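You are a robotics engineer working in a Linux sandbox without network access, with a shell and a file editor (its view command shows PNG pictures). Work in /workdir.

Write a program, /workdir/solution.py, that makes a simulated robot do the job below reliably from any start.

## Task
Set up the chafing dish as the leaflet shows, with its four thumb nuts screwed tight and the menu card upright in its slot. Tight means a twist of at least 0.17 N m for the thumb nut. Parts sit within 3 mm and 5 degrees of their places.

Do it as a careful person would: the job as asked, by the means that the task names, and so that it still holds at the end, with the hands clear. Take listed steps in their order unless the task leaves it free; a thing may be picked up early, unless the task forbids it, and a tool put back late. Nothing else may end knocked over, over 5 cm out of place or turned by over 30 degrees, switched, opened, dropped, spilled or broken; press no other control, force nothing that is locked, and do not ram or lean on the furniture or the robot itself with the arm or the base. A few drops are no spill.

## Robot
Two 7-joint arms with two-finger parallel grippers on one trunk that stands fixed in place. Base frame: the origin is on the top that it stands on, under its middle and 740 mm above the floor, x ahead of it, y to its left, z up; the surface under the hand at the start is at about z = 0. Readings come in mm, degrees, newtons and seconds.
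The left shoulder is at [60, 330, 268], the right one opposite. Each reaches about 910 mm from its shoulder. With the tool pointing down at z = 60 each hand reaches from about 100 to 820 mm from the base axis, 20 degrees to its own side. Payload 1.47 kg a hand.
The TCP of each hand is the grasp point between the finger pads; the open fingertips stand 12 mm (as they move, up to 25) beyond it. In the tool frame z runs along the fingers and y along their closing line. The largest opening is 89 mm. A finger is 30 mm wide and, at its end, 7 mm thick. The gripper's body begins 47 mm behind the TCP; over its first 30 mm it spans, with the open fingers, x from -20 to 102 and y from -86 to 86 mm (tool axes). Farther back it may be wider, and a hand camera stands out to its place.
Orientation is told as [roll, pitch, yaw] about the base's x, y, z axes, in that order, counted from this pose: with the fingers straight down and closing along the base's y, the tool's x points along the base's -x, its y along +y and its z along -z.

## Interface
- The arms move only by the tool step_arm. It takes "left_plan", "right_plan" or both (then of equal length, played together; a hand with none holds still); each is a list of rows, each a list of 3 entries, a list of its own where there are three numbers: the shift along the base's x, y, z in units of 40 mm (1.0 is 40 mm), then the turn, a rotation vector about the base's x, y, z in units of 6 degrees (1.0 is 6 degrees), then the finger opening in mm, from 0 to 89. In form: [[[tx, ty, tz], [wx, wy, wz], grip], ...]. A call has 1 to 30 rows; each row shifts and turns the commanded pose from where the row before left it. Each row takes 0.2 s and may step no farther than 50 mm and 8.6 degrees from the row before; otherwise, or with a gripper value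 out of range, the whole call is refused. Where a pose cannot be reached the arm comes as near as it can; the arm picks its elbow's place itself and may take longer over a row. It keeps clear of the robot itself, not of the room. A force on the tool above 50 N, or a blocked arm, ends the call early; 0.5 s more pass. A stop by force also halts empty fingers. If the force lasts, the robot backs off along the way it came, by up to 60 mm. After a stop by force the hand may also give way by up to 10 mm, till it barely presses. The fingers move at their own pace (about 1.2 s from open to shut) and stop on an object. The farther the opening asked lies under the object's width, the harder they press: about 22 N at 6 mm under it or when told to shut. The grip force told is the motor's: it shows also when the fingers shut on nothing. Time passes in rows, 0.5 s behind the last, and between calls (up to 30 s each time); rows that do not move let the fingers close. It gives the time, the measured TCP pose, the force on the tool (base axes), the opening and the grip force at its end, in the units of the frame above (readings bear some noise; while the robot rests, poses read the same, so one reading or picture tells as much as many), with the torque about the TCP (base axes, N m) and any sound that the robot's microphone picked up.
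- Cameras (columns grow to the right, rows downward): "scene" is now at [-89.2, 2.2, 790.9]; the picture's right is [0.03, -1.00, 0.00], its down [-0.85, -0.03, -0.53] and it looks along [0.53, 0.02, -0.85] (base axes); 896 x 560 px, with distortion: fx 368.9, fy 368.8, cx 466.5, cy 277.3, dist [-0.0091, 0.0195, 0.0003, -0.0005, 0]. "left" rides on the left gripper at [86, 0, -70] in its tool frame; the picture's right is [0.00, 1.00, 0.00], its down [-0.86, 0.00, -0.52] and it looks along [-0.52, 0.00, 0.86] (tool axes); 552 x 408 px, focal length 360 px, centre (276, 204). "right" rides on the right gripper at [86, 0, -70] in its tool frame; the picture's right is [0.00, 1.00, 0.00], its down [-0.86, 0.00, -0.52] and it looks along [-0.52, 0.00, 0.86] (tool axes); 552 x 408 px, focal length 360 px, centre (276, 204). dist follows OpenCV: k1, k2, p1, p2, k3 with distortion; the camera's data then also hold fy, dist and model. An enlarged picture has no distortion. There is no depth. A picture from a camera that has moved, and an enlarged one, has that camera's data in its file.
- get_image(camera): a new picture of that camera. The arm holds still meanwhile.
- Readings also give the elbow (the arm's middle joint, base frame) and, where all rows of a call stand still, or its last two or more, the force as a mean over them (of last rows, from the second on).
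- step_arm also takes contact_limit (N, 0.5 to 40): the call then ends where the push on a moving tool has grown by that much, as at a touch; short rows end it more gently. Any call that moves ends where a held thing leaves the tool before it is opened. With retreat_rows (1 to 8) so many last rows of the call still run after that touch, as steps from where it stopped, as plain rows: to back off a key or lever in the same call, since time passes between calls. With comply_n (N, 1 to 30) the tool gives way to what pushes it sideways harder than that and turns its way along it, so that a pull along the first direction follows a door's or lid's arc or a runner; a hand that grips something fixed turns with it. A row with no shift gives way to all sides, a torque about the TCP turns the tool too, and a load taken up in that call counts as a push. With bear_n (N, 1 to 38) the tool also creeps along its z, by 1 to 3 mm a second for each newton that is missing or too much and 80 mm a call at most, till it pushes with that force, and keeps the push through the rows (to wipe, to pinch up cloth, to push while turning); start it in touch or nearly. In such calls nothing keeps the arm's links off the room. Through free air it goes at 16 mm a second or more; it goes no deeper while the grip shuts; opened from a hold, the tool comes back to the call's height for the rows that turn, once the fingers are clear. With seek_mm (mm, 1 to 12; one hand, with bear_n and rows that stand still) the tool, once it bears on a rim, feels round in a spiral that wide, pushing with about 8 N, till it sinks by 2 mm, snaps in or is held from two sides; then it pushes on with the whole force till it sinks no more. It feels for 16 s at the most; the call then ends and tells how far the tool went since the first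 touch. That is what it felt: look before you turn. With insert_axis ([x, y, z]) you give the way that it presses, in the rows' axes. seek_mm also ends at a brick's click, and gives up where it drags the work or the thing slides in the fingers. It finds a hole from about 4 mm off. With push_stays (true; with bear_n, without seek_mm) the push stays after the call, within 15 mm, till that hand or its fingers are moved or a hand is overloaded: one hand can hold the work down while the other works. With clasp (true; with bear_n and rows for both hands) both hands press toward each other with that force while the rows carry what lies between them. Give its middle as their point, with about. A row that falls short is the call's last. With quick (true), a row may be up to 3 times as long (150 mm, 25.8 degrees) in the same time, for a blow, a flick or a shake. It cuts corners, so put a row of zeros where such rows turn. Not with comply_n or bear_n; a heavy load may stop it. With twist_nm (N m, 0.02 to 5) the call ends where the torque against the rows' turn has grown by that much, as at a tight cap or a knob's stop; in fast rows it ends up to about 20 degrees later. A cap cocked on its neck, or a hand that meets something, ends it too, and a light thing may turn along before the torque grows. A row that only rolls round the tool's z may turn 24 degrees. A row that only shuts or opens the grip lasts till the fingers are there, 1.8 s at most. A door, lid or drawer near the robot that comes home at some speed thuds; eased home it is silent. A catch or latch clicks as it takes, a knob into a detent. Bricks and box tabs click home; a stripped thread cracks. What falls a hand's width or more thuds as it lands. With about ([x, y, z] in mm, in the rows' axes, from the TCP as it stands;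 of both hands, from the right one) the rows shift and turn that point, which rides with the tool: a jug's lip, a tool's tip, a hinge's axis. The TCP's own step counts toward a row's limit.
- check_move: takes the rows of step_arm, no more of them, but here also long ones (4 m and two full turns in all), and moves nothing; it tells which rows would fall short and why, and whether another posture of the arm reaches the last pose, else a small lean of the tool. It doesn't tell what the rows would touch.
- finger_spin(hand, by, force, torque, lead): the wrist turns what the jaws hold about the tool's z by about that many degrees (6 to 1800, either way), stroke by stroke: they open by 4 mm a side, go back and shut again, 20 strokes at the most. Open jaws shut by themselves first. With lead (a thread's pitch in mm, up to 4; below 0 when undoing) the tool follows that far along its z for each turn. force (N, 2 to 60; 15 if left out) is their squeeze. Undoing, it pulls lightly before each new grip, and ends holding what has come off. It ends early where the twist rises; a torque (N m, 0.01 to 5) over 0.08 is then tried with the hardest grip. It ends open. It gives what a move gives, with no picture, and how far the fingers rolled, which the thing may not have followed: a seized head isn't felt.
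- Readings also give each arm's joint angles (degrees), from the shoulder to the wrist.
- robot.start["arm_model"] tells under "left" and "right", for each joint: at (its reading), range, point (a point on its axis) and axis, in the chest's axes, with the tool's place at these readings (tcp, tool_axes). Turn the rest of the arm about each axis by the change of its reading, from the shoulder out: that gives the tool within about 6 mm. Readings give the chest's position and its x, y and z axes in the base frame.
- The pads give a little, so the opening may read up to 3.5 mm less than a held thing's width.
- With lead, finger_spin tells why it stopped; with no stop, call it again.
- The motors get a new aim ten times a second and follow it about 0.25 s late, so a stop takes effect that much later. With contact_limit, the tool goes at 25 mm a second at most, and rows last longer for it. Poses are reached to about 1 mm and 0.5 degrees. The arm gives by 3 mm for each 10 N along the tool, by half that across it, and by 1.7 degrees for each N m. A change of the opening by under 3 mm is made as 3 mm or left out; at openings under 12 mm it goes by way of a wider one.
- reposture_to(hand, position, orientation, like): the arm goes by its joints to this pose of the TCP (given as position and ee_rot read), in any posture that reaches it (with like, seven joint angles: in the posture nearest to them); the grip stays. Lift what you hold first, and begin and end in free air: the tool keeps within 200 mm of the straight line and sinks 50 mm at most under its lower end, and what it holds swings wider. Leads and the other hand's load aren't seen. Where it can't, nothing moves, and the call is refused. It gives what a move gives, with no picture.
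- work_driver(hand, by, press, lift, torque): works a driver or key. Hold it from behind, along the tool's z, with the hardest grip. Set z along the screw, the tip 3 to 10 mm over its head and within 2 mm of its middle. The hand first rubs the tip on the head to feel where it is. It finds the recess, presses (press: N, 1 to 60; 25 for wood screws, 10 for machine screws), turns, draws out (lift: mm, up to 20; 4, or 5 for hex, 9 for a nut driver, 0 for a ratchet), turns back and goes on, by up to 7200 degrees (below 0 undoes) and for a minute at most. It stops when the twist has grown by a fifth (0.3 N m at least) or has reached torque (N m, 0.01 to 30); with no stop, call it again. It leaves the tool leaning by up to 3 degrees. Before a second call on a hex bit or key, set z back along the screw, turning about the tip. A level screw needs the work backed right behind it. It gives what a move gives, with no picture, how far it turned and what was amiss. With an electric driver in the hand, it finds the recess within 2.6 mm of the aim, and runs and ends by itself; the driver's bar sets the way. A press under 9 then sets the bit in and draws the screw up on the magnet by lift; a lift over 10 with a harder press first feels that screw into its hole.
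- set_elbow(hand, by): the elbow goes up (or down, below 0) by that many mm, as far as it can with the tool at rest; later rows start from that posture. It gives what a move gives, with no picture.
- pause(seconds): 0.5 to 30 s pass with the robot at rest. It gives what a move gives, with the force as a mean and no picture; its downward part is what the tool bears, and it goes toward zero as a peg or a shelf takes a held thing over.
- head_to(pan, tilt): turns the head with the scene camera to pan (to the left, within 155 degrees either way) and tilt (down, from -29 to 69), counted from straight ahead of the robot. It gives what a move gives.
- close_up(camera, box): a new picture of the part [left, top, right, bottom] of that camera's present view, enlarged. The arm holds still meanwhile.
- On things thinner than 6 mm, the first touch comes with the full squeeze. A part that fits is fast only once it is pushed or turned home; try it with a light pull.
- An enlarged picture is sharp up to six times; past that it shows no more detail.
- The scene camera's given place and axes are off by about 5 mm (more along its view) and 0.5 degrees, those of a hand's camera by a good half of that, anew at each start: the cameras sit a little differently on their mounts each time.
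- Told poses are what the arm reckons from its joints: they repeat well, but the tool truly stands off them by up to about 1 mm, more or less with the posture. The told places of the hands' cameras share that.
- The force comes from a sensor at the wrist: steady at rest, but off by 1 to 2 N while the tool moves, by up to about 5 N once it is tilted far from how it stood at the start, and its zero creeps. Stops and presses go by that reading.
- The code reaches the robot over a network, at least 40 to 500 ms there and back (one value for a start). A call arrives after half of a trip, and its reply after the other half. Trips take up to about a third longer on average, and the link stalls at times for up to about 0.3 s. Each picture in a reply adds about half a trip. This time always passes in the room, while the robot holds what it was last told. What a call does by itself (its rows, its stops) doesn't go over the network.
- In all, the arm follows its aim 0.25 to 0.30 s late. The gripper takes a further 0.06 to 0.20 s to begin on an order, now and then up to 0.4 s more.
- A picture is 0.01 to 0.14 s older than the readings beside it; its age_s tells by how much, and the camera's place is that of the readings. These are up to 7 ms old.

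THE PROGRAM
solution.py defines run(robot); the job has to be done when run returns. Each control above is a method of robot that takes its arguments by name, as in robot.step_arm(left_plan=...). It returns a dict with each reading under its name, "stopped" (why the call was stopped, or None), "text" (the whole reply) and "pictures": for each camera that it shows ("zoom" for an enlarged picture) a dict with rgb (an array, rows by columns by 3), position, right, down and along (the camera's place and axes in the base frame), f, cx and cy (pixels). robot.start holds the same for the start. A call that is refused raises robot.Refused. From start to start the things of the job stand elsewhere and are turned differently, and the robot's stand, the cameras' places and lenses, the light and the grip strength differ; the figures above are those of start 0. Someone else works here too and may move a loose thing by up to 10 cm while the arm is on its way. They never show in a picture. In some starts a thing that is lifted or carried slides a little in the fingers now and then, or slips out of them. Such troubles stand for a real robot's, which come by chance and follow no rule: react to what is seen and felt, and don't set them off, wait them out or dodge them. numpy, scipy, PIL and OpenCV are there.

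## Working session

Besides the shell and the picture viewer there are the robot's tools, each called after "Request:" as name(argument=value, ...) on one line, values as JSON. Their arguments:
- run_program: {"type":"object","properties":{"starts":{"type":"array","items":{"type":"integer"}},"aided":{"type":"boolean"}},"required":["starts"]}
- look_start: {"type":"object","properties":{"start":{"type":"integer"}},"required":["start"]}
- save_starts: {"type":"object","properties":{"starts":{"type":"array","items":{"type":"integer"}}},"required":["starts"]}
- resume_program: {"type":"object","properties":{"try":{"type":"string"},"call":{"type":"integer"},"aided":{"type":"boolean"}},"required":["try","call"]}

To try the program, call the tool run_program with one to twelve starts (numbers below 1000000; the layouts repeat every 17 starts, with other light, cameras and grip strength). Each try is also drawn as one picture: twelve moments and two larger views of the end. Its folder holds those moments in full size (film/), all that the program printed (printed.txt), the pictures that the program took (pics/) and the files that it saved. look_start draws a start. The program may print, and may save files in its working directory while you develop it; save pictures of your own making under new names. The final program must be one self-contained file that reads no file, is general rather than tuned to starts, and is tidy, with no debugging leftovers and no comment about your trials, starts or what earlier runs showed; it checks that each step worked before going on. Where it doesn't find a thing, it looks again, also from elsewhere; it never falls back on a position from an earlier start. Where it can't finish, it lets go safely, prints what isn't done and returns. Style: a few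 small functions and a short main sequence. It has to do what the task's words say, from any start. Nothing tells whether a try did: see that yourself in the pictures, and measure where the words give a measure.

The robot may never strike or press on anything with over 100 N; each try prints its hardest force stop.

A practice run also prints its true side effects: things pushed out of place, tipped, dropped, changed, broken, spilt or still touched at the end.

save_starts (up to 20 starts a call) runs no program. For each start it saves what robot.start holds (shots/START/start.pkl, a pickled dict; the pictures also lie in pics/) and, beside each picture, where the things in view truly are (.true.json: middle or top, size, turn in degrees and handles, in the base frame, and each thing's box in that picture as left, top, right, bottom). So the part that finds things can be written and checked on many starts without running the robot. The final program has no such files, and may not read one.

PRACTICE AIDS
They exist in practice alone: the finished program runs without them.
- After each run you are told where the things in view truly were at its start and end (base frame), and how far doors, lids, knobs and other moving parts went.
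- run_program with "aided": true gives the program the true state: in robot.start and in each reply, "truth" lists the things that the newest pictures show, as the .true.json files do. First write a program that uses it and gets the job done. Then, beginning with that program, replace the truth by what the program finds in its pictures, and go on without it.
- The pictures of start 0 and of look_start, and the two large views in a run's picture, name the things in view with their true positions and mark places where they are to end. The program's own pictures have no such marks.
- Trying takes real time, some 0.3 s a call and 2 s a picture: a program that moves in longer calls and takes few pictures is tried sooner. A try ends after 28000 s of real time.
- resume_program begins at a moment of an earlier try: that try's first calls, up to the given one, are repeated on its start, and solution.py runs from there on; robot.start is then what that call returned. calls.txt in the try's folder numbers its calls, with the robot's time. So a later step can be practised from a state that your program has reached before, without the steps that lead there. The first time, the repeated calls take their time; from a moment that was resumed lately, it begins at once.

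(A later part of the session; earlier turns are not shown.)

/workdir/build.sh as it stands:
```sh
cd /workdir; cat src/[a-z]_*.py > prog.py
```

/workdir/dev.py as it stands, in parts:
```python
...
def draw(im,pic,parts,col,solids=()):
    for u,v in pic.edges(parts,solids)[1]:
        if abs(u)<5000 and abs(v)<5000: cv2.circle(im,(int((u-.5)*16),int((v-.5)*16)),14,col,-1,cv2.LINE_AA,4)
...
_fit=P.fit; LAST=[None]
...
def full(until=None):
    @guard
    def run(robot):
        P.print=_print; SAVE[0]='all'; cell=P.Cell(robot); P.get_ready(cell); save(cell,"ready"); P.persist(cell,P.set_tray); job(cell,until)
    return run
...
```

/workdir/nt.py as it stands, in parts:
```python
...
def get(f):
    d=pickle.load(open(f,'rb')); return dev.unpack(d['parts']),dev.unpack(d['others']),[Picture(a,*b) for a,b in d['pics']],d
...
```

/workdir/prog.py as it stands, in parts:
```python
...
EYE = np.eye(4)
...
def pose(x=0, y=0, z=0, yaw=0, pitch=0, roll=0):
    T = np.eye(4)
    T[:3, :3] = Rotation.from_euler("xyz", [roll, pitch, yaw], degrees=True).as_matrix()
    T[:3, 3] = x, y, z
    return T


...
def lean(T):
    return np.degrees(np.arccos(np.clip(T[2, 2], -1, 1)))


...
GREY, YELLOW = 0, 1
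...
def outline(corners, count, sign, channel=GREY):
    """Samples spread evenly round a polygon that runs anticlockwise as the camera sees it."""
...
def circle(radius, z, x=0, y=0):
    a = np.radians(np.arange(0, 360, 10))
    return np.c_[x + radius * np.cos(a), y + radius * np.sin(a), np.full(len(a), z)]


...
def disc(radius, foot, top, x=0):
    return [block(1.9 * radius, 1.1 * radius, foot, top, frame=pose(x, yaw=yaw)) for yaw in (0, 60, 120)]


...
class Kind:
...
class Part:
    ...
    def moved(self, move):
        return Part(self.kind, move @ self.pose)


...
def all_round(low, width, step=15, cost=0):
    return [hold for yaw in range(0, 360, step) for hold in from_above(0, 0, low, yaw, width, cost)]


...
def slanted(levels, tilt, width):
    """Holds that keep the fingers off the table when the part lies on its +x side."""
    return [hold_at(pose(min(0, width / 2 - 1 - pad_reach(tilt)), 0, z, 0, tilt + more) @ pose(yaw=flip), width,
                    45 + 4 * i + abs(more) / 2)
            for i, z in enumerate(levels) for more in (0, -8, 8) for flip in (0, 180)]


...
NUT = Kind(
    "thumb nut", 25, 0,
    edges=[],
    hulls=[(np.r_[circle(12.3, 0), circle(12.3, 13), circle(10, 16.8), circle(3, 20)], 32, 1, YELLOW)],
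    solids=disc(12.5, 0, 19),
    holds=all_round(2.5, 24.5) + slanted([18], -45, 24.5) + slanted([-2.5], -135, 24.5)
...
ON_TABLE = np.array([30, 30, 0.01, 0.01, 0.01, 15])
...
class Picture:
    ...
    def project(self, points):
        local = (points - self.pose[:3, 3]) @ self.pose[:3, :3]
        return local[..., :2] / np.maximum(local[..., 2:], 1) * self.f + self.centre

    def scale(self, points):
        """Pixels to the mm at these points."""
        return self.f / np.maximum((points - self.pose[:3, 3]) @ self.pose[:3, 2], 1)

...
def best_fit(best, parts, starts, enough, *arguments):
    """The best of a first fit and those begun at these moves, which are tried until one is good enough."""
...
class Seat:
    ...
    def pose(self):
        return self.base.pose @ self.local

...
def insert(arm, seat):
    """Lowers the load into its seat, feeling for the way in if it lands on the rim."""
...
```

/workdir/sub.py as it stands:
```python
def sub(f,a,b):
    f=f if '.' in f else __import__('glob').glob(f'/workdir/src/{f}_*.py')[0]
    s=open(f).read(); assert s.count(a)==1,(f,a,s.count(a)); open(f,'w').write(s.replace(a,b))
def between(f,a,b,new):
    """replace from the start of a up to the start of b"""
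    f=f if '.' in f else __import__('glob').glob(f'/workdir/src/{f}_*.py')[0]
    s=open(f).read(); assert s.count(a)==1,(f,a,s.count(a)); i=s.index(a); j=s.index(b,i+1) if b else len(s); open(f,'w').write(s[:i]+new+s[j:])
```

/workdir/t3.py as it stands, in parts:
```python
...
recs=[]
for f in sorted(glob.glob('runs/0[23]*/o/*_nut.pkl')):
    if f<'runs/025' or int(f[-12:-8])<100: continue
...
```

```bash
cd /workdir && cat src/h_* src/i_*
```

```text
# ---------------------------------------------------------------- the steps

TIGHT = 0.27
LOOSE_FITS = (PAN, DISH, LID)                       # their seats don't centre them
SLOT = pose(0, -102, 12)
SHIFTS = [point[:2] for far in (30, 50, 70) for point in circle(far, 0)[::3]]


def loose_parts(cell, kind):
    return [part for part in cell.of(kind) if part.root is not cell.tray]


def fetch(cell, seat):
    """Takes up a part for the seat, one that has fallen on other things first; tells which arm has it."""
    complete(cell, [seat.kind])
    for part in loose_parts(cell, seat.kind):
        if part.kind.size > 200 and part.pose[2, 3] < 1 and ease(cell, part, SHIFTS, lambda: bother(cell, part, seat)):
            review(cell)
    for _ in range(3):
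        loose = loose_parts(cell, seat.kind)
        astray = [part for part in loose if not part.base and (part.pose[2, 3] > 1 or lean(part.pose) > 1)]
        for parts in filter(None, [[part] for part in astray] + [[part for part in loose if part not in astray]]):
            plan = plan_move(cell, parts, seat.pose, seat.rise)
            if plan:
                pick(plan)
                return plan.arm
            if relay(cell, parts[0], seat):
                review(cell)
                break
        else:
            break
    raise Trouble(f"no {seat.kind.name} can be brought to its place")


def lies_in(part, seat, slack, tilt=4, high=3):
    """Whether the part lies in the seat: within `slack` sideways, twice as many degrees turned, `tilt` and `high`."""
    miss = inv(nearest_like(part.kind, seat.pose, part.pose)) @ part.pose
    return (norm(miss[:2, 3]) < slack and abs(miss[2, 3]) < high and lean(miss) < tilt
            and abs(heading(miss[:3, 0])) < 2 * slack)


def note_seated(part, seat):
    """Notes the part as seated; one that fits loosely is taken to be halfway to where it was seen."""
    goal = nearest_like(part.kind, seat.pose, part.pose)
    part.pose = levelled((goal + part.pose) / 2, goal[2, 3]) if part.kind in LOOSE_FITS else goal
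    part.base, part.lost = seat.base, False


def inspect(arm, seat, part):
    """Sees that the part has gone into its seat, and just where it sits."""
    cell, part.pose, part.base = arm.cell, nearest_like(part.kind, seat.pose, part.pose), None
    picture = overlook(arm, part) if part.kind.size > 100 else arm.look()
    sight(arm, picture, seat.pose[2, 3])
    found = refit(cell, [part], [picture, aligned(cell, cell.look(part.corners))], [2, 2, 0.5, 0.3, 0.3, 2])
    if not (found and lies_in(part, seat, 6) and (found.quality > 0.6 or part.kind in (CAN, LEG, NUT))):
        raise missing(part)


def centre(cell, seat, part):
    """Slides a part that fits loosely to the middle of its seat, if it isn't near enough to it."""
    while part.nudges < 5 and not lies_in(part, seat, 1.4 + 0.25 * part.nudges):
        part.nudges += 1
        goal = levelled(nearest_like(part.kind, seat.pose, part.pose), part.pose[2, 3])
        plan = plan_move(cell, [part], goal, RISE, part.kind.drags, False)
        if plan:
            cell.park(but=plan.arm)
            drag(plan, goal)
            inspect(plan.arm, seat, part)


def put_part(cell, seat):
    part = next((part for part in loose_parts(cell, seat.kind) if lies_in(part, seat, 6, 2.5)), None)
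    if not part:
        arm = fetch(cell, seat)
        part = arm.load
        deliver(arm, seat)
        part.lost = True
        withdraw(arm)
        inspect(arm, seat, part)
    if part.kind in LOOSE_FITS:
        centre(cell, seat, part)
    note_seated(part, seat)


def spin_tight(arm, seat):
    """Spins the nut between the fingers down its stud till it is tight."""
    upright = from_above(0, 0, 5, 0, 24.5)[4].grasp
    for _ in range(6):
        reply = arm.order("finger_spin", hand=arm.name, by=1080, force=15, torque=TIGHT, lead=1)
        arm.opening = float(arm.read("finger_gap"))
        if "torque asked" in (reply["stopped"] or ""):
            return
        level = max(arm.tool[2, 3], (seat.pose @ upright)[2, 3])
        glide(arm, pose(*seat.pose[:2, 3], level, heading(-arm.tool[:3, 0])) @ DOWN)
    raise Trouble("the thumb nut doesn't get tight")


def put_nut(cell, seat):
    start = Seat(NUT, seat.base, seat.local @ pose(z=5), 4, 2.5)
    nut, arm = next((nut for nut in loose_parts(cell, NUT) if lies_in(nut, start, 8, 10, 8)), None), None
    if not nut:
        arm = fetch(cell, start)
        nut = arm.load
        deliver(arm, start)
        arm.load, nut.lost = None, True
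        if lean(arm.tool @ DOWN) > 3:
            withdraw(arm)
            arm.park()
            arm = None
    if not arm:
        nut.pose = levelled(start.pose, np.clip(nut.pose[2, 3], seat.pose[2, 3], start.pose[2, 3]))
        plan = plan_move(cell, [nut], nut.pose, RISE, [hold for hold in NUT.holds if lean(hold.grasp @ DOWN) < 1], False)
        if not plan:
            raise Trouble("the thumb nut can't be reached from straight above")
        approach(plan)
        arm = plan.arm
    spin_tight(arm, seat)
    withdraw(arm)
    inspect(arm, seat, nut)
    note_seated(nut, seat)


def beside_slot(cell, y, z, gap):
    """Brings a hand to the slot's side of the stand, the fingers' narrow sides at y and their tips at z on the tray."""
    ways = []
    for arm, tilt in product(cell.arms, (0, 8, -8)):
        local = pose(0, y, z, 90, tilt) @ DOWN @ pose(x=15.5, z=-fingertip(gap))
        way = arm.access(cell.tray.pose @ local, gap, 60, arm.room())
        if way:
            ways.append((way.cost + abs(tilt) + 10 * arm.parked, arm, local, way.joints))
    if not ways:
        raise Trouble("the slot's side of the stand can't be reached")
    _, arm, local, joints = min(ways, key=itemgetter(0))
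    cell.park(but=arm)
    arm.travel(joints)
    arm.stay(gap=gap)
    sight(arm, arm.look(), 0)
    glide(arm, cell.tray.pose @ local, contact_limit=4)
    return arm


def along_tray(arm, x=0, y=0, z=0):
    return shifted(arm.tool, *arm.cell.tray.pose[:3, :3] @ [x, y, z])


def leaning_seat(cell):
    """The cost and the seat of wedging the card in its slot, leaning out for the hand to clear the frame."""
    ways = []
    for angle in (15, 17, 19):
        sunk = (4.8 - 4 * np.cos(np.radians(angle))) / np.sin(np.radians(angle))
        local = SLOT @ pose(y=-2.4, z=12, roll=angle) @ pose(y=2, z=-sunk)
        seat = Seat(CARD, cell.tray, shifted(local, y=0.7), sunk, 1)
        ways.append((bother(cell, cell.of(CARD)[0], seat) + angle, seat))
    return min(ways, key=itemgetter(0))


def set_tray(cell):
    """Draws the empty tray nearer by its rings if its slot would be hard to reach with the frame on."""
    def cost():
        cell.parts.append(Part(FRAME, cell.tray.pose @ pose(z=112)))
        price = leaning_seat(cell)[0]
        cell.parts.pop()
        return price

    if cost() > 70:
        ease(cell, cell.tray, [38 * cell.tray.pose[:2, 1]], cost)


def wedge(arm, seat):
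    """Lowers the leaning card into the slot's mouth."""
    if lower(arm, seat.pose[2, 3], 3) > seat.slack:
        arm.slide(along_tray(arm, y=-2), pace=0.5, bear_n=3, **PRESS)


def stand_up(arm):
    """Pushes the leaning card upright and then down; tells whether it has gone to the slot's bottom."""
    arm.slide(along_tray(arm, y=21), pace=1.5, contact_limit=3)
    for y, z in ((-5, 0), (0, 25), (18, 0)):
        glide(arm, along_tray(arm, 0, y, z))
    arm.slide(along_tray(arm, z=-22), pace=2, contact_limit=4)
    return arm.tool[2, 3] - fingertip(arm.opening) < 70


def jog(arm):
    """Nudges the card, which stands between the open fingers, off either end of its slot."""
    ends = [along_tray(arm, x) for x in (-11.5, 11.5, 0)]
    for T in ends:
        arm.slide(T, pace=1.5, contact_limit=2)


def put_card(cell, seat):
    """Leans the card into the slot's mouth, as the frame leaves the hand no room over it, then pushes it upright."""
    card = cell.of(CARD)[0]
    if not lies_in(card, seat, 15, 30, 15):
        leaning = leaning_seat(cell)[1]
        arm = fetch(cell, leaning)
        deliver(arm, leaning, wedge)
        card.lost = True
        withdraw(arm)
    if not lies_in(card, seat, 3, 4, 2):
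        arm = beside_slot(cell, -126, 60, 20)
        card.pose, card.lost = seat.pose, True
        if not stand_up(arm):
            withdraw(arm)
            arm = beside_slot(cell, -99, 31, 89)
            jog(arm)
        withdraw(arm)
        inspect(arm, seat, card)
    note_seated(card, seat)


# ---------------------------------------------------------------- the job

def steps(cell):
    """The seats of each of the leaflet's steps, in its order."""
    tray, frame, pan = cell.tray, cell.of(FRAME)[0], cell.of(PAN)[0]
    yield [Seat(CAN, tray, pose(x, 0, 12), 12, 6) for x in (-55, 55)]
    yield [Seat(LEG, tray, pose(x, y, 12), 22, 5) for x, y in SOCKETS]
    yield [Seat(FRAME, tray, pose(z=112), 21, 7)]
    yield [Seat(NUT, frame, pose(x, y, 12), 9, 7.5) for x, y in SOCKETS]
    yield [Seat(PAN, frame, pose(z=-31), 43, 12)]
    yield [Seat(DISH, pan, pose(x, 0, 4), 66, 11) for x in (-53, 53)]
    yield [Seat(LID, pan, inv(pan.pose) @ dish.pose @ pose(z=56.5), 8, 3.5) for dish in cell.of(DISH)]
    yield [Seat(CARD, tray, SLOT, 12, 2)]


def open_seats(cell):
    """The seats that are not yet filled, in the leaflet's order and the farthest first."""
    for seats in steps(cell):
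        for seat in sorted(seats, key=lambda seat: -norm(seat.pose[:2, 3])):
            if not any(part.base is seat.base and distance(part.pose, seat.pose) < 10 for part in cell.of(seat.kind)):
                yield seat


def persist(cell, step, *arguments):
    """Does a step, starting afresh after each mishap; tells whether it got done."""
    for _ in range(7):
        try:
            clear_hands(cell)
            review(cell)
            step(cell, *arguments)
            return True
        except Trouble as trouble:
            print(f"Trying again: {trouble}")
    return False


def fill(cell, seat):
    if not persist(cell, {NUT: put_nut, CARD: put_card}.get(seat.kind, put_part), seat):
        raise Trouble(f"the {seat.kind.name} doesn't get into its place")


def run(robot):
    cell = Cell(robot)
    try:
        get_ready(cell)
        persist(cell, set_tray)
        while seat := next(open_seats(cell), None):
            fill(cell, seat)
    except Trouble as trouble:
        print(f"Giving up: {trouble}")
        left = [seat.kind for seat in open_seats(cell)] if cell.spots else [CAN, LEG, FRAME, NUT, PAN, DISH, LID, CARD]
        print("Not in place:", ", ".join(kind.name for kind in left))
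    with suppress(Trouble):
        clear_hands(cell)
```

```bash
cd /workdir && cat nt.py; cat rec.py; cat nl.py; cat ev.sh; cat ll.sh; ls runs | tail -60 | tr '\n' ' '; df -h . | tail -1
```

```text
import dev,glob,pickle,sys,cv2
import prog as P
from prog import *
def get(f):
    d=pickle.load(open(f,'rb')); return dev.unpack(d['parts']),dev.unpack(d['others']),[Picture(a,*b) for a,b in d['pics']],d
def model(r1=10.4,z1=17.5,r2=11.9,z2=12.7,rh=12.3,top=20):
    NUT.edges=[outline(circle(r1,z1),16,0),outline(circle(r2,z2),16,0),outline(circle(4.4,0),12,0)]
    NUT.hulls=[(np.r_[circle(rh,0),circle(rh,z2),circle(r1,z1),circle(3,top)],32,1,YELLOW)]
if __name__=='__main__':
    model(); ims=[]
    fs=sorted(glob.glob('runs/028_start86/o/*_nut.pkl'))[4:9]+sorted(glob.glob('runs/031_start108/o/*_nut.pkl'))[4:7]
    for f in fs:
        parts,others,pics,d=get(f); r=dev._fit(parts,pics[:1],ON_TABLE,reach=6); n=parts[0].moved(r.move); im=pics[0].im
        dev.draw(im,pics[0],[n],(0,0,255)); cv2.putText(im,f'{f[-12:-8]} {r.quality:.2f}',(5,20),0,.7,(0,255,255),2); ims.append(cv2.resize(im,(420,310)))
    cv2.imwrite('v/a.png',np.vstack([np.hstack(ims[:4]),np.hstack(ims[4:8])]))
import json,os
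def pic(run,n):
    calls=[l.split() for l in open(f'runs/{run}/calls.txt')]; pc=[int(c[0]) for c in calls if c[-1] in('close_up','get_image')]
    fs=sorted((f for f in glob.glob(f'runs/{run}/pics/*.png') if '/000_' not in f),key=lambda f:int(os.path.basename(f).split('_')[0])); f=fs[pc.index(n)]
    j=json.load(open(f[:-3]+'json')); j['rgb']=cv2.imread(f)[:,:,::-1]; return Picture(j)
"""offline access to recorded fits"""
import dev,pickle,glob,sys,cv2,numpy as np
from prog import *
import prog as P
def rec(f):
    d=pickle.load(open(f,'rb')); d['parts']=dev.unpack(d['parts']); d['others']=dev.unpack(d['others']); d['pics']=[Picture(a,*b) for a,b in d['pics']]; return d
def show(ims,n=3,out='v/a.png',s=1):
    ims=[cv2.resize(a,(int(552*s),int(408*s)),interpolation=cv2.INTER_AREA if s<1 else cv2.INTER_CUBIC) for a in ims]
    while len(ims)%n: ims.append(0*ims[0])
    cv2.imwrite(out,np.vstack([np.hstack(ims[i:i+n]) for i in range(0,len(ims),n)]))
def side(pic,T,R,Z,s=8):
    """picture laid on the plane through the part's axis that faces the camera (x>0 toward the camera) and across it"""
    e=apply(inv(T),pic.pose[:3,3]); a=heading(e); out=[]
    for b in (a,a+90):
        X,Zs=np.meshgrid(np.arange(-R,R,1/s),np.arange(Z[1],Z[0],-1/s))
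        uv=(pic.project(apply(T@pose(yaw=b),np.stack([X,0*X,Zs],-1)))-.5).astype('f')
        im=cv2.remap(pic.im,uv,None,cv2.INTER_CUBIC)
        for x in range(-R,R,5):
            for z in range(0,Z[1],5): cv2.circle(im,(int((x+R)*s),int((Z[1]-z)*s)),1+(x%10==0 and z%10==0),(0,0,255),-1)
        out.append(im)
    return out
def lp(f,cal=pickle.load(open('/workdir/cal0.pkl','rb'))):
    p=pickle.load(open(f,'rb')); st=p['state']; h=min(('left','right'),key=lambda h:norm(np.array(st[h+'_position'])-p['position']))
    return Picture(p,from_twist(cal[h=='left']))
if __name__=='__main__':
    ims=[]
    for f in sys.argv[1:]:
        d=rec(f); k=dict(d['k']); solids=[s for p in d['others'] for s in p.solids]
        r=fit(d['parts'],d['pics'],*d['a'],solids=solids,**k); after=[p.moved(r.move) for p in d['parts']]
        print(f[-30:],f'q{r.quality:.2f} n{r.count}',dev.fmt(after[0].pose),(after[0].pose-d['parts'][0].pose)[:3,3],turn_between(EYE,r.move))
        dev.draw(d['pics'][-1].im,d['pics'][-1],after,(0,0,255),solids); ims.append(d['pics'][-1].im)
    show(ims,4 if len(ims)>6 else 3,s=.75 if len(ims)>6 else 1)
import glob,re,sys
for f in sorted(glob.glob(f'runs/{sys.argv[1]}/log.txt')):
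    L=open(f).read().split('\n'); out=None
    for i,l in enumerate(L):
        if l.startswith('== PLAN thumb'):
            out=out or [f[5:-8].replace('_start','/')]; out.append('P'+l.split()[4][0]+l.split('|')[1].split()[1][:-2])
        if out is None: continue
        if 'load thumb' in l: m=re.search(r'q(\S+) .* d \[(.*?)\] \[(.*?)\]',l); out.append(f"L{m[1][1:]},z{m[2].split()[2]},{l.split('vs')[-1]}")
        if l.startswith('#') and i+1<len(L) and L[i+1].startswith('     t'):
            z=re.findall(r'\[([^\]]*)\]',L[i+1])[0].split(',')[2].strip()
            if 'contact_limit=6' in l and ' g0' in l: out.append('v'+z+('' if 'stopped' in L[i+1] else '!'))
            if 'seek' in l: out.append('seek'+z)
            if 'finger_spin' in l: out.append('S'+''.join(re.findall(r'rolled (?:by )?(-?\d+)',L[i+1]))+'@'+z)
        if 'PRINT' in l: out.append('<'+l[-16:]+'>')
        if 'DONE' in l or 'FAILED' in l: print(*out); out=None
# ev.sh GLOB [pattern]: the events of runs
for d in /workdir/runs/$1; do echo "-- $(basename $d)"; awk '/^#/{n=substr($1,2)} /^==/{sub(/^== /,""); print n, $0} /^Traceback/{t=1} t{print}' $d/log.txt | grep -Ev "${X:-SAVED}" | grep -E "${2:-.}" | sed -e 's/Trying again: //' -e 's/  */ /g' -e 's/\.0\b//g' -e 's/, / /g'| cut -c1-${W:-200}; done
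# ll.sh RUN FROM TO : compact log of calls FROM..TO
awk -v a=$2 -v b=$3 '/^#/{n=substr($1,2)+0} n>=a&&n<=b' /workdir/runs/$1/log.txt | sed -e 's/ *\(left\|right\) joints allow[^]]*\]//' -e 's/; the commanded pose is now the measured one//' -e 's/stopped in row \([0-9]*\) ([a-z]* hand):/STOP\1/' -e 's/the force on the tool changed by as much as was asked/touch/' -e 's/step_arm //' -e 's/reposture_to hand=/rep /' -e 's/pos=.*lik=//' -e 's/close_up camera=/pic /' -e 's/ box=.*//' -e 's/, / /g' -e 's/ M \[[^]]*\]//' -e 's/\/[0-9]* \[/ [/' -e 's/ [0-9.]*s$//' -e 's/  */ /g' | awk '/^#/{if(l)print l; l=$0; next} /^ t[0-9]/{l=l" ->"$0; next} {if(l)print l; l=""; print}END{if(l)print l}' | cut -c1-${W:-260}
016_start5 017_start13 017_start30 017_start39 017_start5 018_start1 019_start0 019_start10 019_start3 019_start4 019_start6 019_start7 019_start8 019_start9 020_start0 020_start1 020_start3 020_start9 021_start1 021_start4 021_start5 021_start9 022_start9 023_start9 024_start10 024_start13 024_start6 024_start7 025_start35 025_start40 025_start41 025_start47 026_start18 026_start56 026_start57 026_start58 027_start18 027_start71 027_start74 027_start75 028_start101 028_start86 028_start89 028_start95 029_start104 029_start116 029_start117 029_start89 030_start0 030_start104 030_start116 030_start95 031_start0 031_start103 031_start104 031_start108 032_start121 032_start124 032_start125 032_start130 /dev/vda        252G  8.0G   74G  10% /
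```

```bash
cd /workdir && cp -r src src_ctx10 && export OMP_NUM_THREADS=1 && cat > /tmp/e.py <<'EOF'
from sub import *
between('b','NUT = Kind(','PAN = Kind(','''NUT = Kind(
    "thumb nut", 25, 0,
    edges=[outline(circle(10.65, 17.25), 16, 0), outline(circle(12.15, 12.45), 16, 0), outline(circle(4.4, 0), 12, 0)],
    hulls=[(np.r_[circle(12.3, 0), circle(12.3, 12.45), circle(10.65, 17.25), circle(3, 20)], 32, 1, YELLOW)],
    solids=disc(12.5, 0, 12.5) + disc(10.7, 12.5, 17.5),
    holds=all_round(2.5, 24.5) + slanted([18], -45, 24.5) + slanted([-2.5], -135, 24.5) + slanted([7], -90, 24.5),
    twins=[pose(z=20, roll=180)], topples=180, tint=0.33)
''')
EOF
PYTHONPATH=. python /tmp/e.py && sh build.sh && cat > /tmp/q.py <<'EOF'
import sys; sys.path.insert(0,'/workdir')
from nt import *
rows=[]
for f in sorted(glob.glob('runs/0[23]*/o/*_nut.pkl')):
    try: parts,others,pics,d=get(f)
    except Exception as e: continue
    if len(parts)!=1: continue
    solids=[s for p in others for s in p.solids]
    a=d['a']; k=d['k']
    spread=a[0] if a else ON_TABLE; axes=a[1] if len(a)>1 else None; reach=a[2] if len(a)>2 else k.get('reach',6)
    b=dev._fit(parts,pics,spread,axes,solids,2.5)
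    b=best_fit(b,parts,[EYE],.75,pics,spread,axes,solids,reach)
    n=parts[0].moved(b.move)
    fl=dev._fit([Part(NUT,n.pose@NUT.twins[0])],pics,solids=solids,reach=3)
    typ='survey' if reach==4 and not a else 'follow' if not a else 'grip' if len(a)>1 else 'inspect'
    rows.append((typ,f[5:].replace('_start','/')[:-8],round(b.quality,2),b.count,round(fl.quality,2),round(lean(n.pose)),round(n.pose[2,3]),reach))
pickle.dump(rows,open('/tmp/rows.pkl','wb'))
for t in ('survey','follow','grip','inspect'):
    r=[x for x in rows if x[0]==t]; q=np.array([x[2] for x in r]); 
    print(t,len(r),np.percentile(q,[0,2,5,10,25,50,75,100]).round(2),'count',np.percentile([x[3] for x in r],[0,5,50,100]))
    for x in sorted(r,key=lambda x:x[2])[:8]: print('   ',x)
r=[x for x in rows if x[0]=='follow']
for x in sorted(r,key=lambda x:x[2]-x[4])[:10]: print('  F ',x)
EOF
time python /tmp/q.py
```

```text
survey 121 [0.24 0.39 0.42 0.45 0.57 0.66 0.69 0.76] count [25. 59. 60. 61.]
    ('survey', '028/86/o/0011', np.float64(0.24), 30, np.float64(0.31), 0, 0, 4)
    ('survey', '028/86/o/0040', np.float64(0.27), 25, np.float64(0.32), 0, 0, 4)
    ('survey', '028/86/o/0012', np.float64(0.38), 29, np.float64(0.43), 0, 0, 4)
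    ('survey', '029/89/o/0013', np.float64(0.41), 61, np.float64(0.52), 0, 0, 4)
    ('survey', '028/89/o/0011', np.float64(0.42), 61, np.float64(0.5), 0, 0, 4)
    ('survey', '029/116/o/0014', np.float64(0.42), 59, np.float64(0.45), 0, 0, 4)
    ('survey', '030/116/o/0014', np.float64(0.42), 59, np.float64(0.45), 0, 0, 4)
    ('survey', '031/0/o/0014', np.float64(0.42), 59, np.float64(0.5), 0, 0, 4)
follow 59 [0.56 0.62 0.66 0.72 0.88 0.9  0.92 0.96] count [55. 59. 60. 64.]
    ('follow', '031/108/o/0442', np.float64(0.56), 59, np.float64(0.32), 0, 0, 5)
    ('follow', '028/86/o/0120', np.float64(0.61), 59, np.float64(0.47), 0, 0, 12)
    ('follow', '031/103/o/0128', np.float64(0.65), 59, np.float64(0.53), 0, 0, 12)
    ('follow', '031/108/o/0440', np.float64(0.66), 62, np.float64(0.41), 0, 0, 12)
    ('follow', '028/86/o/0287', np.float64(0.67), 55, np.float64(0.26), 0, 0, 12)
    ('follow', '031/108/o/0073', np.float64(0.7), 60, np.float64(0.57), 0, 0, 12)
    ('follow', '031/103/o/0364', np.float64(0.73), 57, np.float64(0.24), 0, 0, 12)
    ('follow', '031/103/o/0443', np.float64(0.77), 59, np.float64(0.61), 84, 13, 12)
grip 17 [0.84 0.85 0.86 0.87 0.89 0.9  0.92 0.94] count [54.  54.8 59.  64. ]
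    ('grip', '031/103/o/0448', np.float64(0.84), 64, np.float64(0.67), 84, 13, 4)
    ('grip', '031/103/o/0372', np.float64(0.87), 59, np.float64(0.39), 0, 0, 4)
    ('grip', '031/108/o/0505', np.float64(0.87), 59, np.float64(0.48), 0, 0, 4)
    ('grip', '028/101/o/0305', np.float64(0.89), 59, np.float64(0.28), 0, 0, 4)
    ('grip', '028/86/o/0331', np.float64(0.89), 58, np.float64(0.54), 0, 0, 4)
    ('grip', '028/86/o/0295', np.float64(0.9), 58, np.float64(0.5), 0, 0, 4)
    ('grip', '028/86/o/0408', np.float64(0.9), 60, np.float64(0.48), 0, 0, 4)
    ('grip', '031/103/o/0491', np.float64(0.9), 59, np.float64(0.54), 0, 0, 4)
inspect 15 [0.4  0.41 0.44 0.46 0.5  0.54 0.6  0.75] count [120. 120. 122. 123.]
    ('inspect', '031/103/o/0481', np.float64(0.4), 123, np.float64(0.26), 0, 129, 6)
    ('inspect', '031/103/o/0524', np.float64(0.45), 123, np.float64(0.27), 0, 129, 6)
    ('inspect', '031/103/o/0564', np.float64(0.48), 121, np.float64(0.23), 0, 129, 6)
    ('inspect', '028/86/o/0355', np.float64(0.5), 123, np.float64(0.33), 0, 124, 6)
    ('inspect', '031/103/o/0414', np.float64(0.5), 122, np.float64(0.3), 0, 129, 6)
    ('inspect', '031/108/o/0494', np.float64(0.52), 121, np.float64(0.31), 0, 130, 6)
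    ('inspect', '031/108/o/0524', np.float64(0.53), 122, np.float64(0.34), 0, 129, 6)
    ('inspect', '028/86/o/0321', np.float64(0.54), 120, np.float64(0.23), 0, 124, 6)
  F  ('follow', '031/103/o/0408', np.float64(0.81), 60, np.float64(0.74), 0, 127, 5)
  F  ('follow', '031/103/o/0445', np.float64(0.79), 60, np.float64(0.71), 84, 13, 5)
  F  ('follow', '031/103/o/0128', np.float64(0.65), 59, np.float64(0.53), 0, 0, 12)
  F  ('follow', '031/108/o/0073', np.float64(0.7), 60, np.float64(0.57), 0, 0, 12)
  F  ('follow', '028/86/o/0120', np.float64(0.61), 59, np.float64(0.47), 0, 0, 12)
  F  ('follow', '031/103/o/0443', np.float64(0.77), 59, np.float64(0.61), 84, 13, 12)
  F  ('follow', '031/108/o/0334', np.float64(0.9), 60, np.float64(0.67), 0, 0, 5)
  F  ('follow', '028/101/o/0379', np.float64(0.92), 60, np.float64(0.68), 0, 0, 5)
  F  ('follow', '031/108/o/0488', np.float64(0.89), 60, np.float64(0.65), 0, 129, 5)
  F  ('follow', '031/108/o/0442', np.float64(0.56), 59, np.float64(0.32), 0, 0, 5)
real	0m12.604s
user	0m11.653s
sys	0m0.239s
```

```bash
cd /workdir && export OMP_NUM_THREADS=1 && cat > /tmp/v.py <<'EOF'
import sys; sys.path.insert(0,'/workdir')
from nt import *
ims=[]
for s in sys.argv[1:]:
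    r,k,n=s.split('/'); f=f'runs/{r}_start{k}/o/{int(n):04d}_nut.pkl'
    parts,others,pics,d=get(f)
    solids=[s for p in others for s in p.solids]
    a=d['a']; k=d['k']
    spread=a[0] if a else ON_TABLE; axes=a[1] if len(a)>1 else None; reach=a[2] if len(a)>2 else k.get('reach',6)
    b=dev._fit(parts,pics,spread,axes,solids,2.5)
    b=best_fit(b,parts,[EYE],.75,pics,spread,axes,solids,reach)
    n=parts[0].moved(b.move)
    for p in pics:
        q=dev._fit([n],[p],np.full(6,.01),solids=solids,reach=1).quality
        dev.draw(p.im,p,[n],(0,0,255),solids); c=p.project(n.middle).astype(int); h=int(26*p.scale(n.middle))
        im=cv2.resize(cv2.getRectSubPix(p.im,(2*h,2*h),tuple(map(float,c))),(250,250),interpolation=cv2.INTER_CUBIC)
        cv2.putText(im,f'{s} {q:.2f}',(3,16),0,.5,(0,255,255),1); ims.append(im)
while len(ims)%6: ims.append(0*ims[0])
cv2.imwrite('v/a.png',np.vstack([np.hstack(ims[i:i+6]) for i in range(0,len(ims),6)]))
EOF
python /tmp/v.py 028/86/11 028/86/40 028/86/12 029/89/13 031/108/442 028/86/120 031/103/128 031/108/440 028/86/287 031/103/408 031/103/481 028/86/355 028/86/321; grep -n "fit thumb" runs/028_start86/log.txt | head -12
```

```text
26:   fit thumb nut 1 OK q0.63 n32 (705.5 438.1 -0.0|-0.0 -0.0 0.0) d [-3.52 -0.72 -0.  ] [0. 0. 0.] err[18.5 19.1 -0.5] yaw0.0 tilt0 0.0s
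28:   fit thumb nut 1 OK q0.38 n13 (677.2 89.4 -0.0|0.0 -0.0 0.0) d [-6.56 -0.1  -0.  ] [0. 0. 0.] err[ -84.8 -219.6   -0.5] yaw0.0 tilt0 0.0s
30:   fit thumb nut 1 OK q0.40 n12 (679.3 151.2 -0.0|-0.0 0.0 0.0) d [-2.56 -1.02 -0.  ] [0. 0. 0.] err[ -82.7 -157.8   -0.5] yaw0.0 tilt0 0.0s
32:   fit thumb nut 1 OK q0.57 n32 (731.1 335.7 -0.0|-0.0 -0.0 0.0) d [-3.61  0.38 -0.  ] [0. 0. 0.] err[-30.9  26.7  -0.5] yaw0.0 tilt0 0.0s
93:   fit thumb nut 1 FAIL q0.36 n11 (666.5 77.2 -0.0|-0.0 -0.0 0.0) d [-3.31  1.12 -0.  ] [0. 0. 0.] err[ -95.5 -231.8   -0.5] yaw0.0 tilt0 0.0s
95:   fit thumb nut 1 OK q0.60 n32 (688.0 419.4 -0.0|-0.0 0.0 -0.0) d [-3.16 -0.39 -0.  ] [0. 0. 0.] err[ 1.   0.4 -0.5] yaw-0.0 tilt0 0.0s
97:   fit thumb nut 1 OK q0.57 n32 (713.9 318.6 -0.0|0.0 0.0 0.0) d [-4.08 -0.04 -0.  ] [0. 0. 0.] err[-48.1   9.6  -0.5] yaw0.0 tilt0 0.0s
99:   fit thumb nut 1 OK q0.49 n32 (763.0 308.6 -0.0|0.0 0.0 0.0) d [-4.06  0.37 -0.  ] [0. 0. 0.] err[ 1.  -0.4 -0.5] yaw0.0 tilt0 0.0s
101:   fit thumb nut 1 OK q0.49 n32 (766.9 371.1 -0.0|0.0 0.0 -0.0) d [-3.98 -0.3  -0.  ] [0. 0. 0.] err[ 4.9 62.1 -0.5] yaw-0.0 tilt0 0.0s
262:   fit thumb nut 1 OK q0.54 n32 (687.9 419.0 -0.0|-0.0 0.0 -0.0) d [-0.11 -0.37 -0.  ] [0. 0. 0.] err[ 0.9  0.  -0.5] yaw-0.0 tilt0 0.1s
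591:   fit thumb nut 1 OK q0.50 n29 (713.8 318.5 -0.0|0.0 0.0 0.0) d [-0.1  -0.02  0.  ] [0. 0. 0.] err[-48.2   9.5  -0.5] yaw0.0 tilt0 0.1s
598:   fit thumb nut 1 OK q0.91 n32 (685.7 420.3 0.0|-0.0 0.0 -0.0) d [-2.17  1.33  0.  ] [0. 0. 0.] err[-1.3  1.3 -0.5] yaw-0.0 tilt0 0.0s
```

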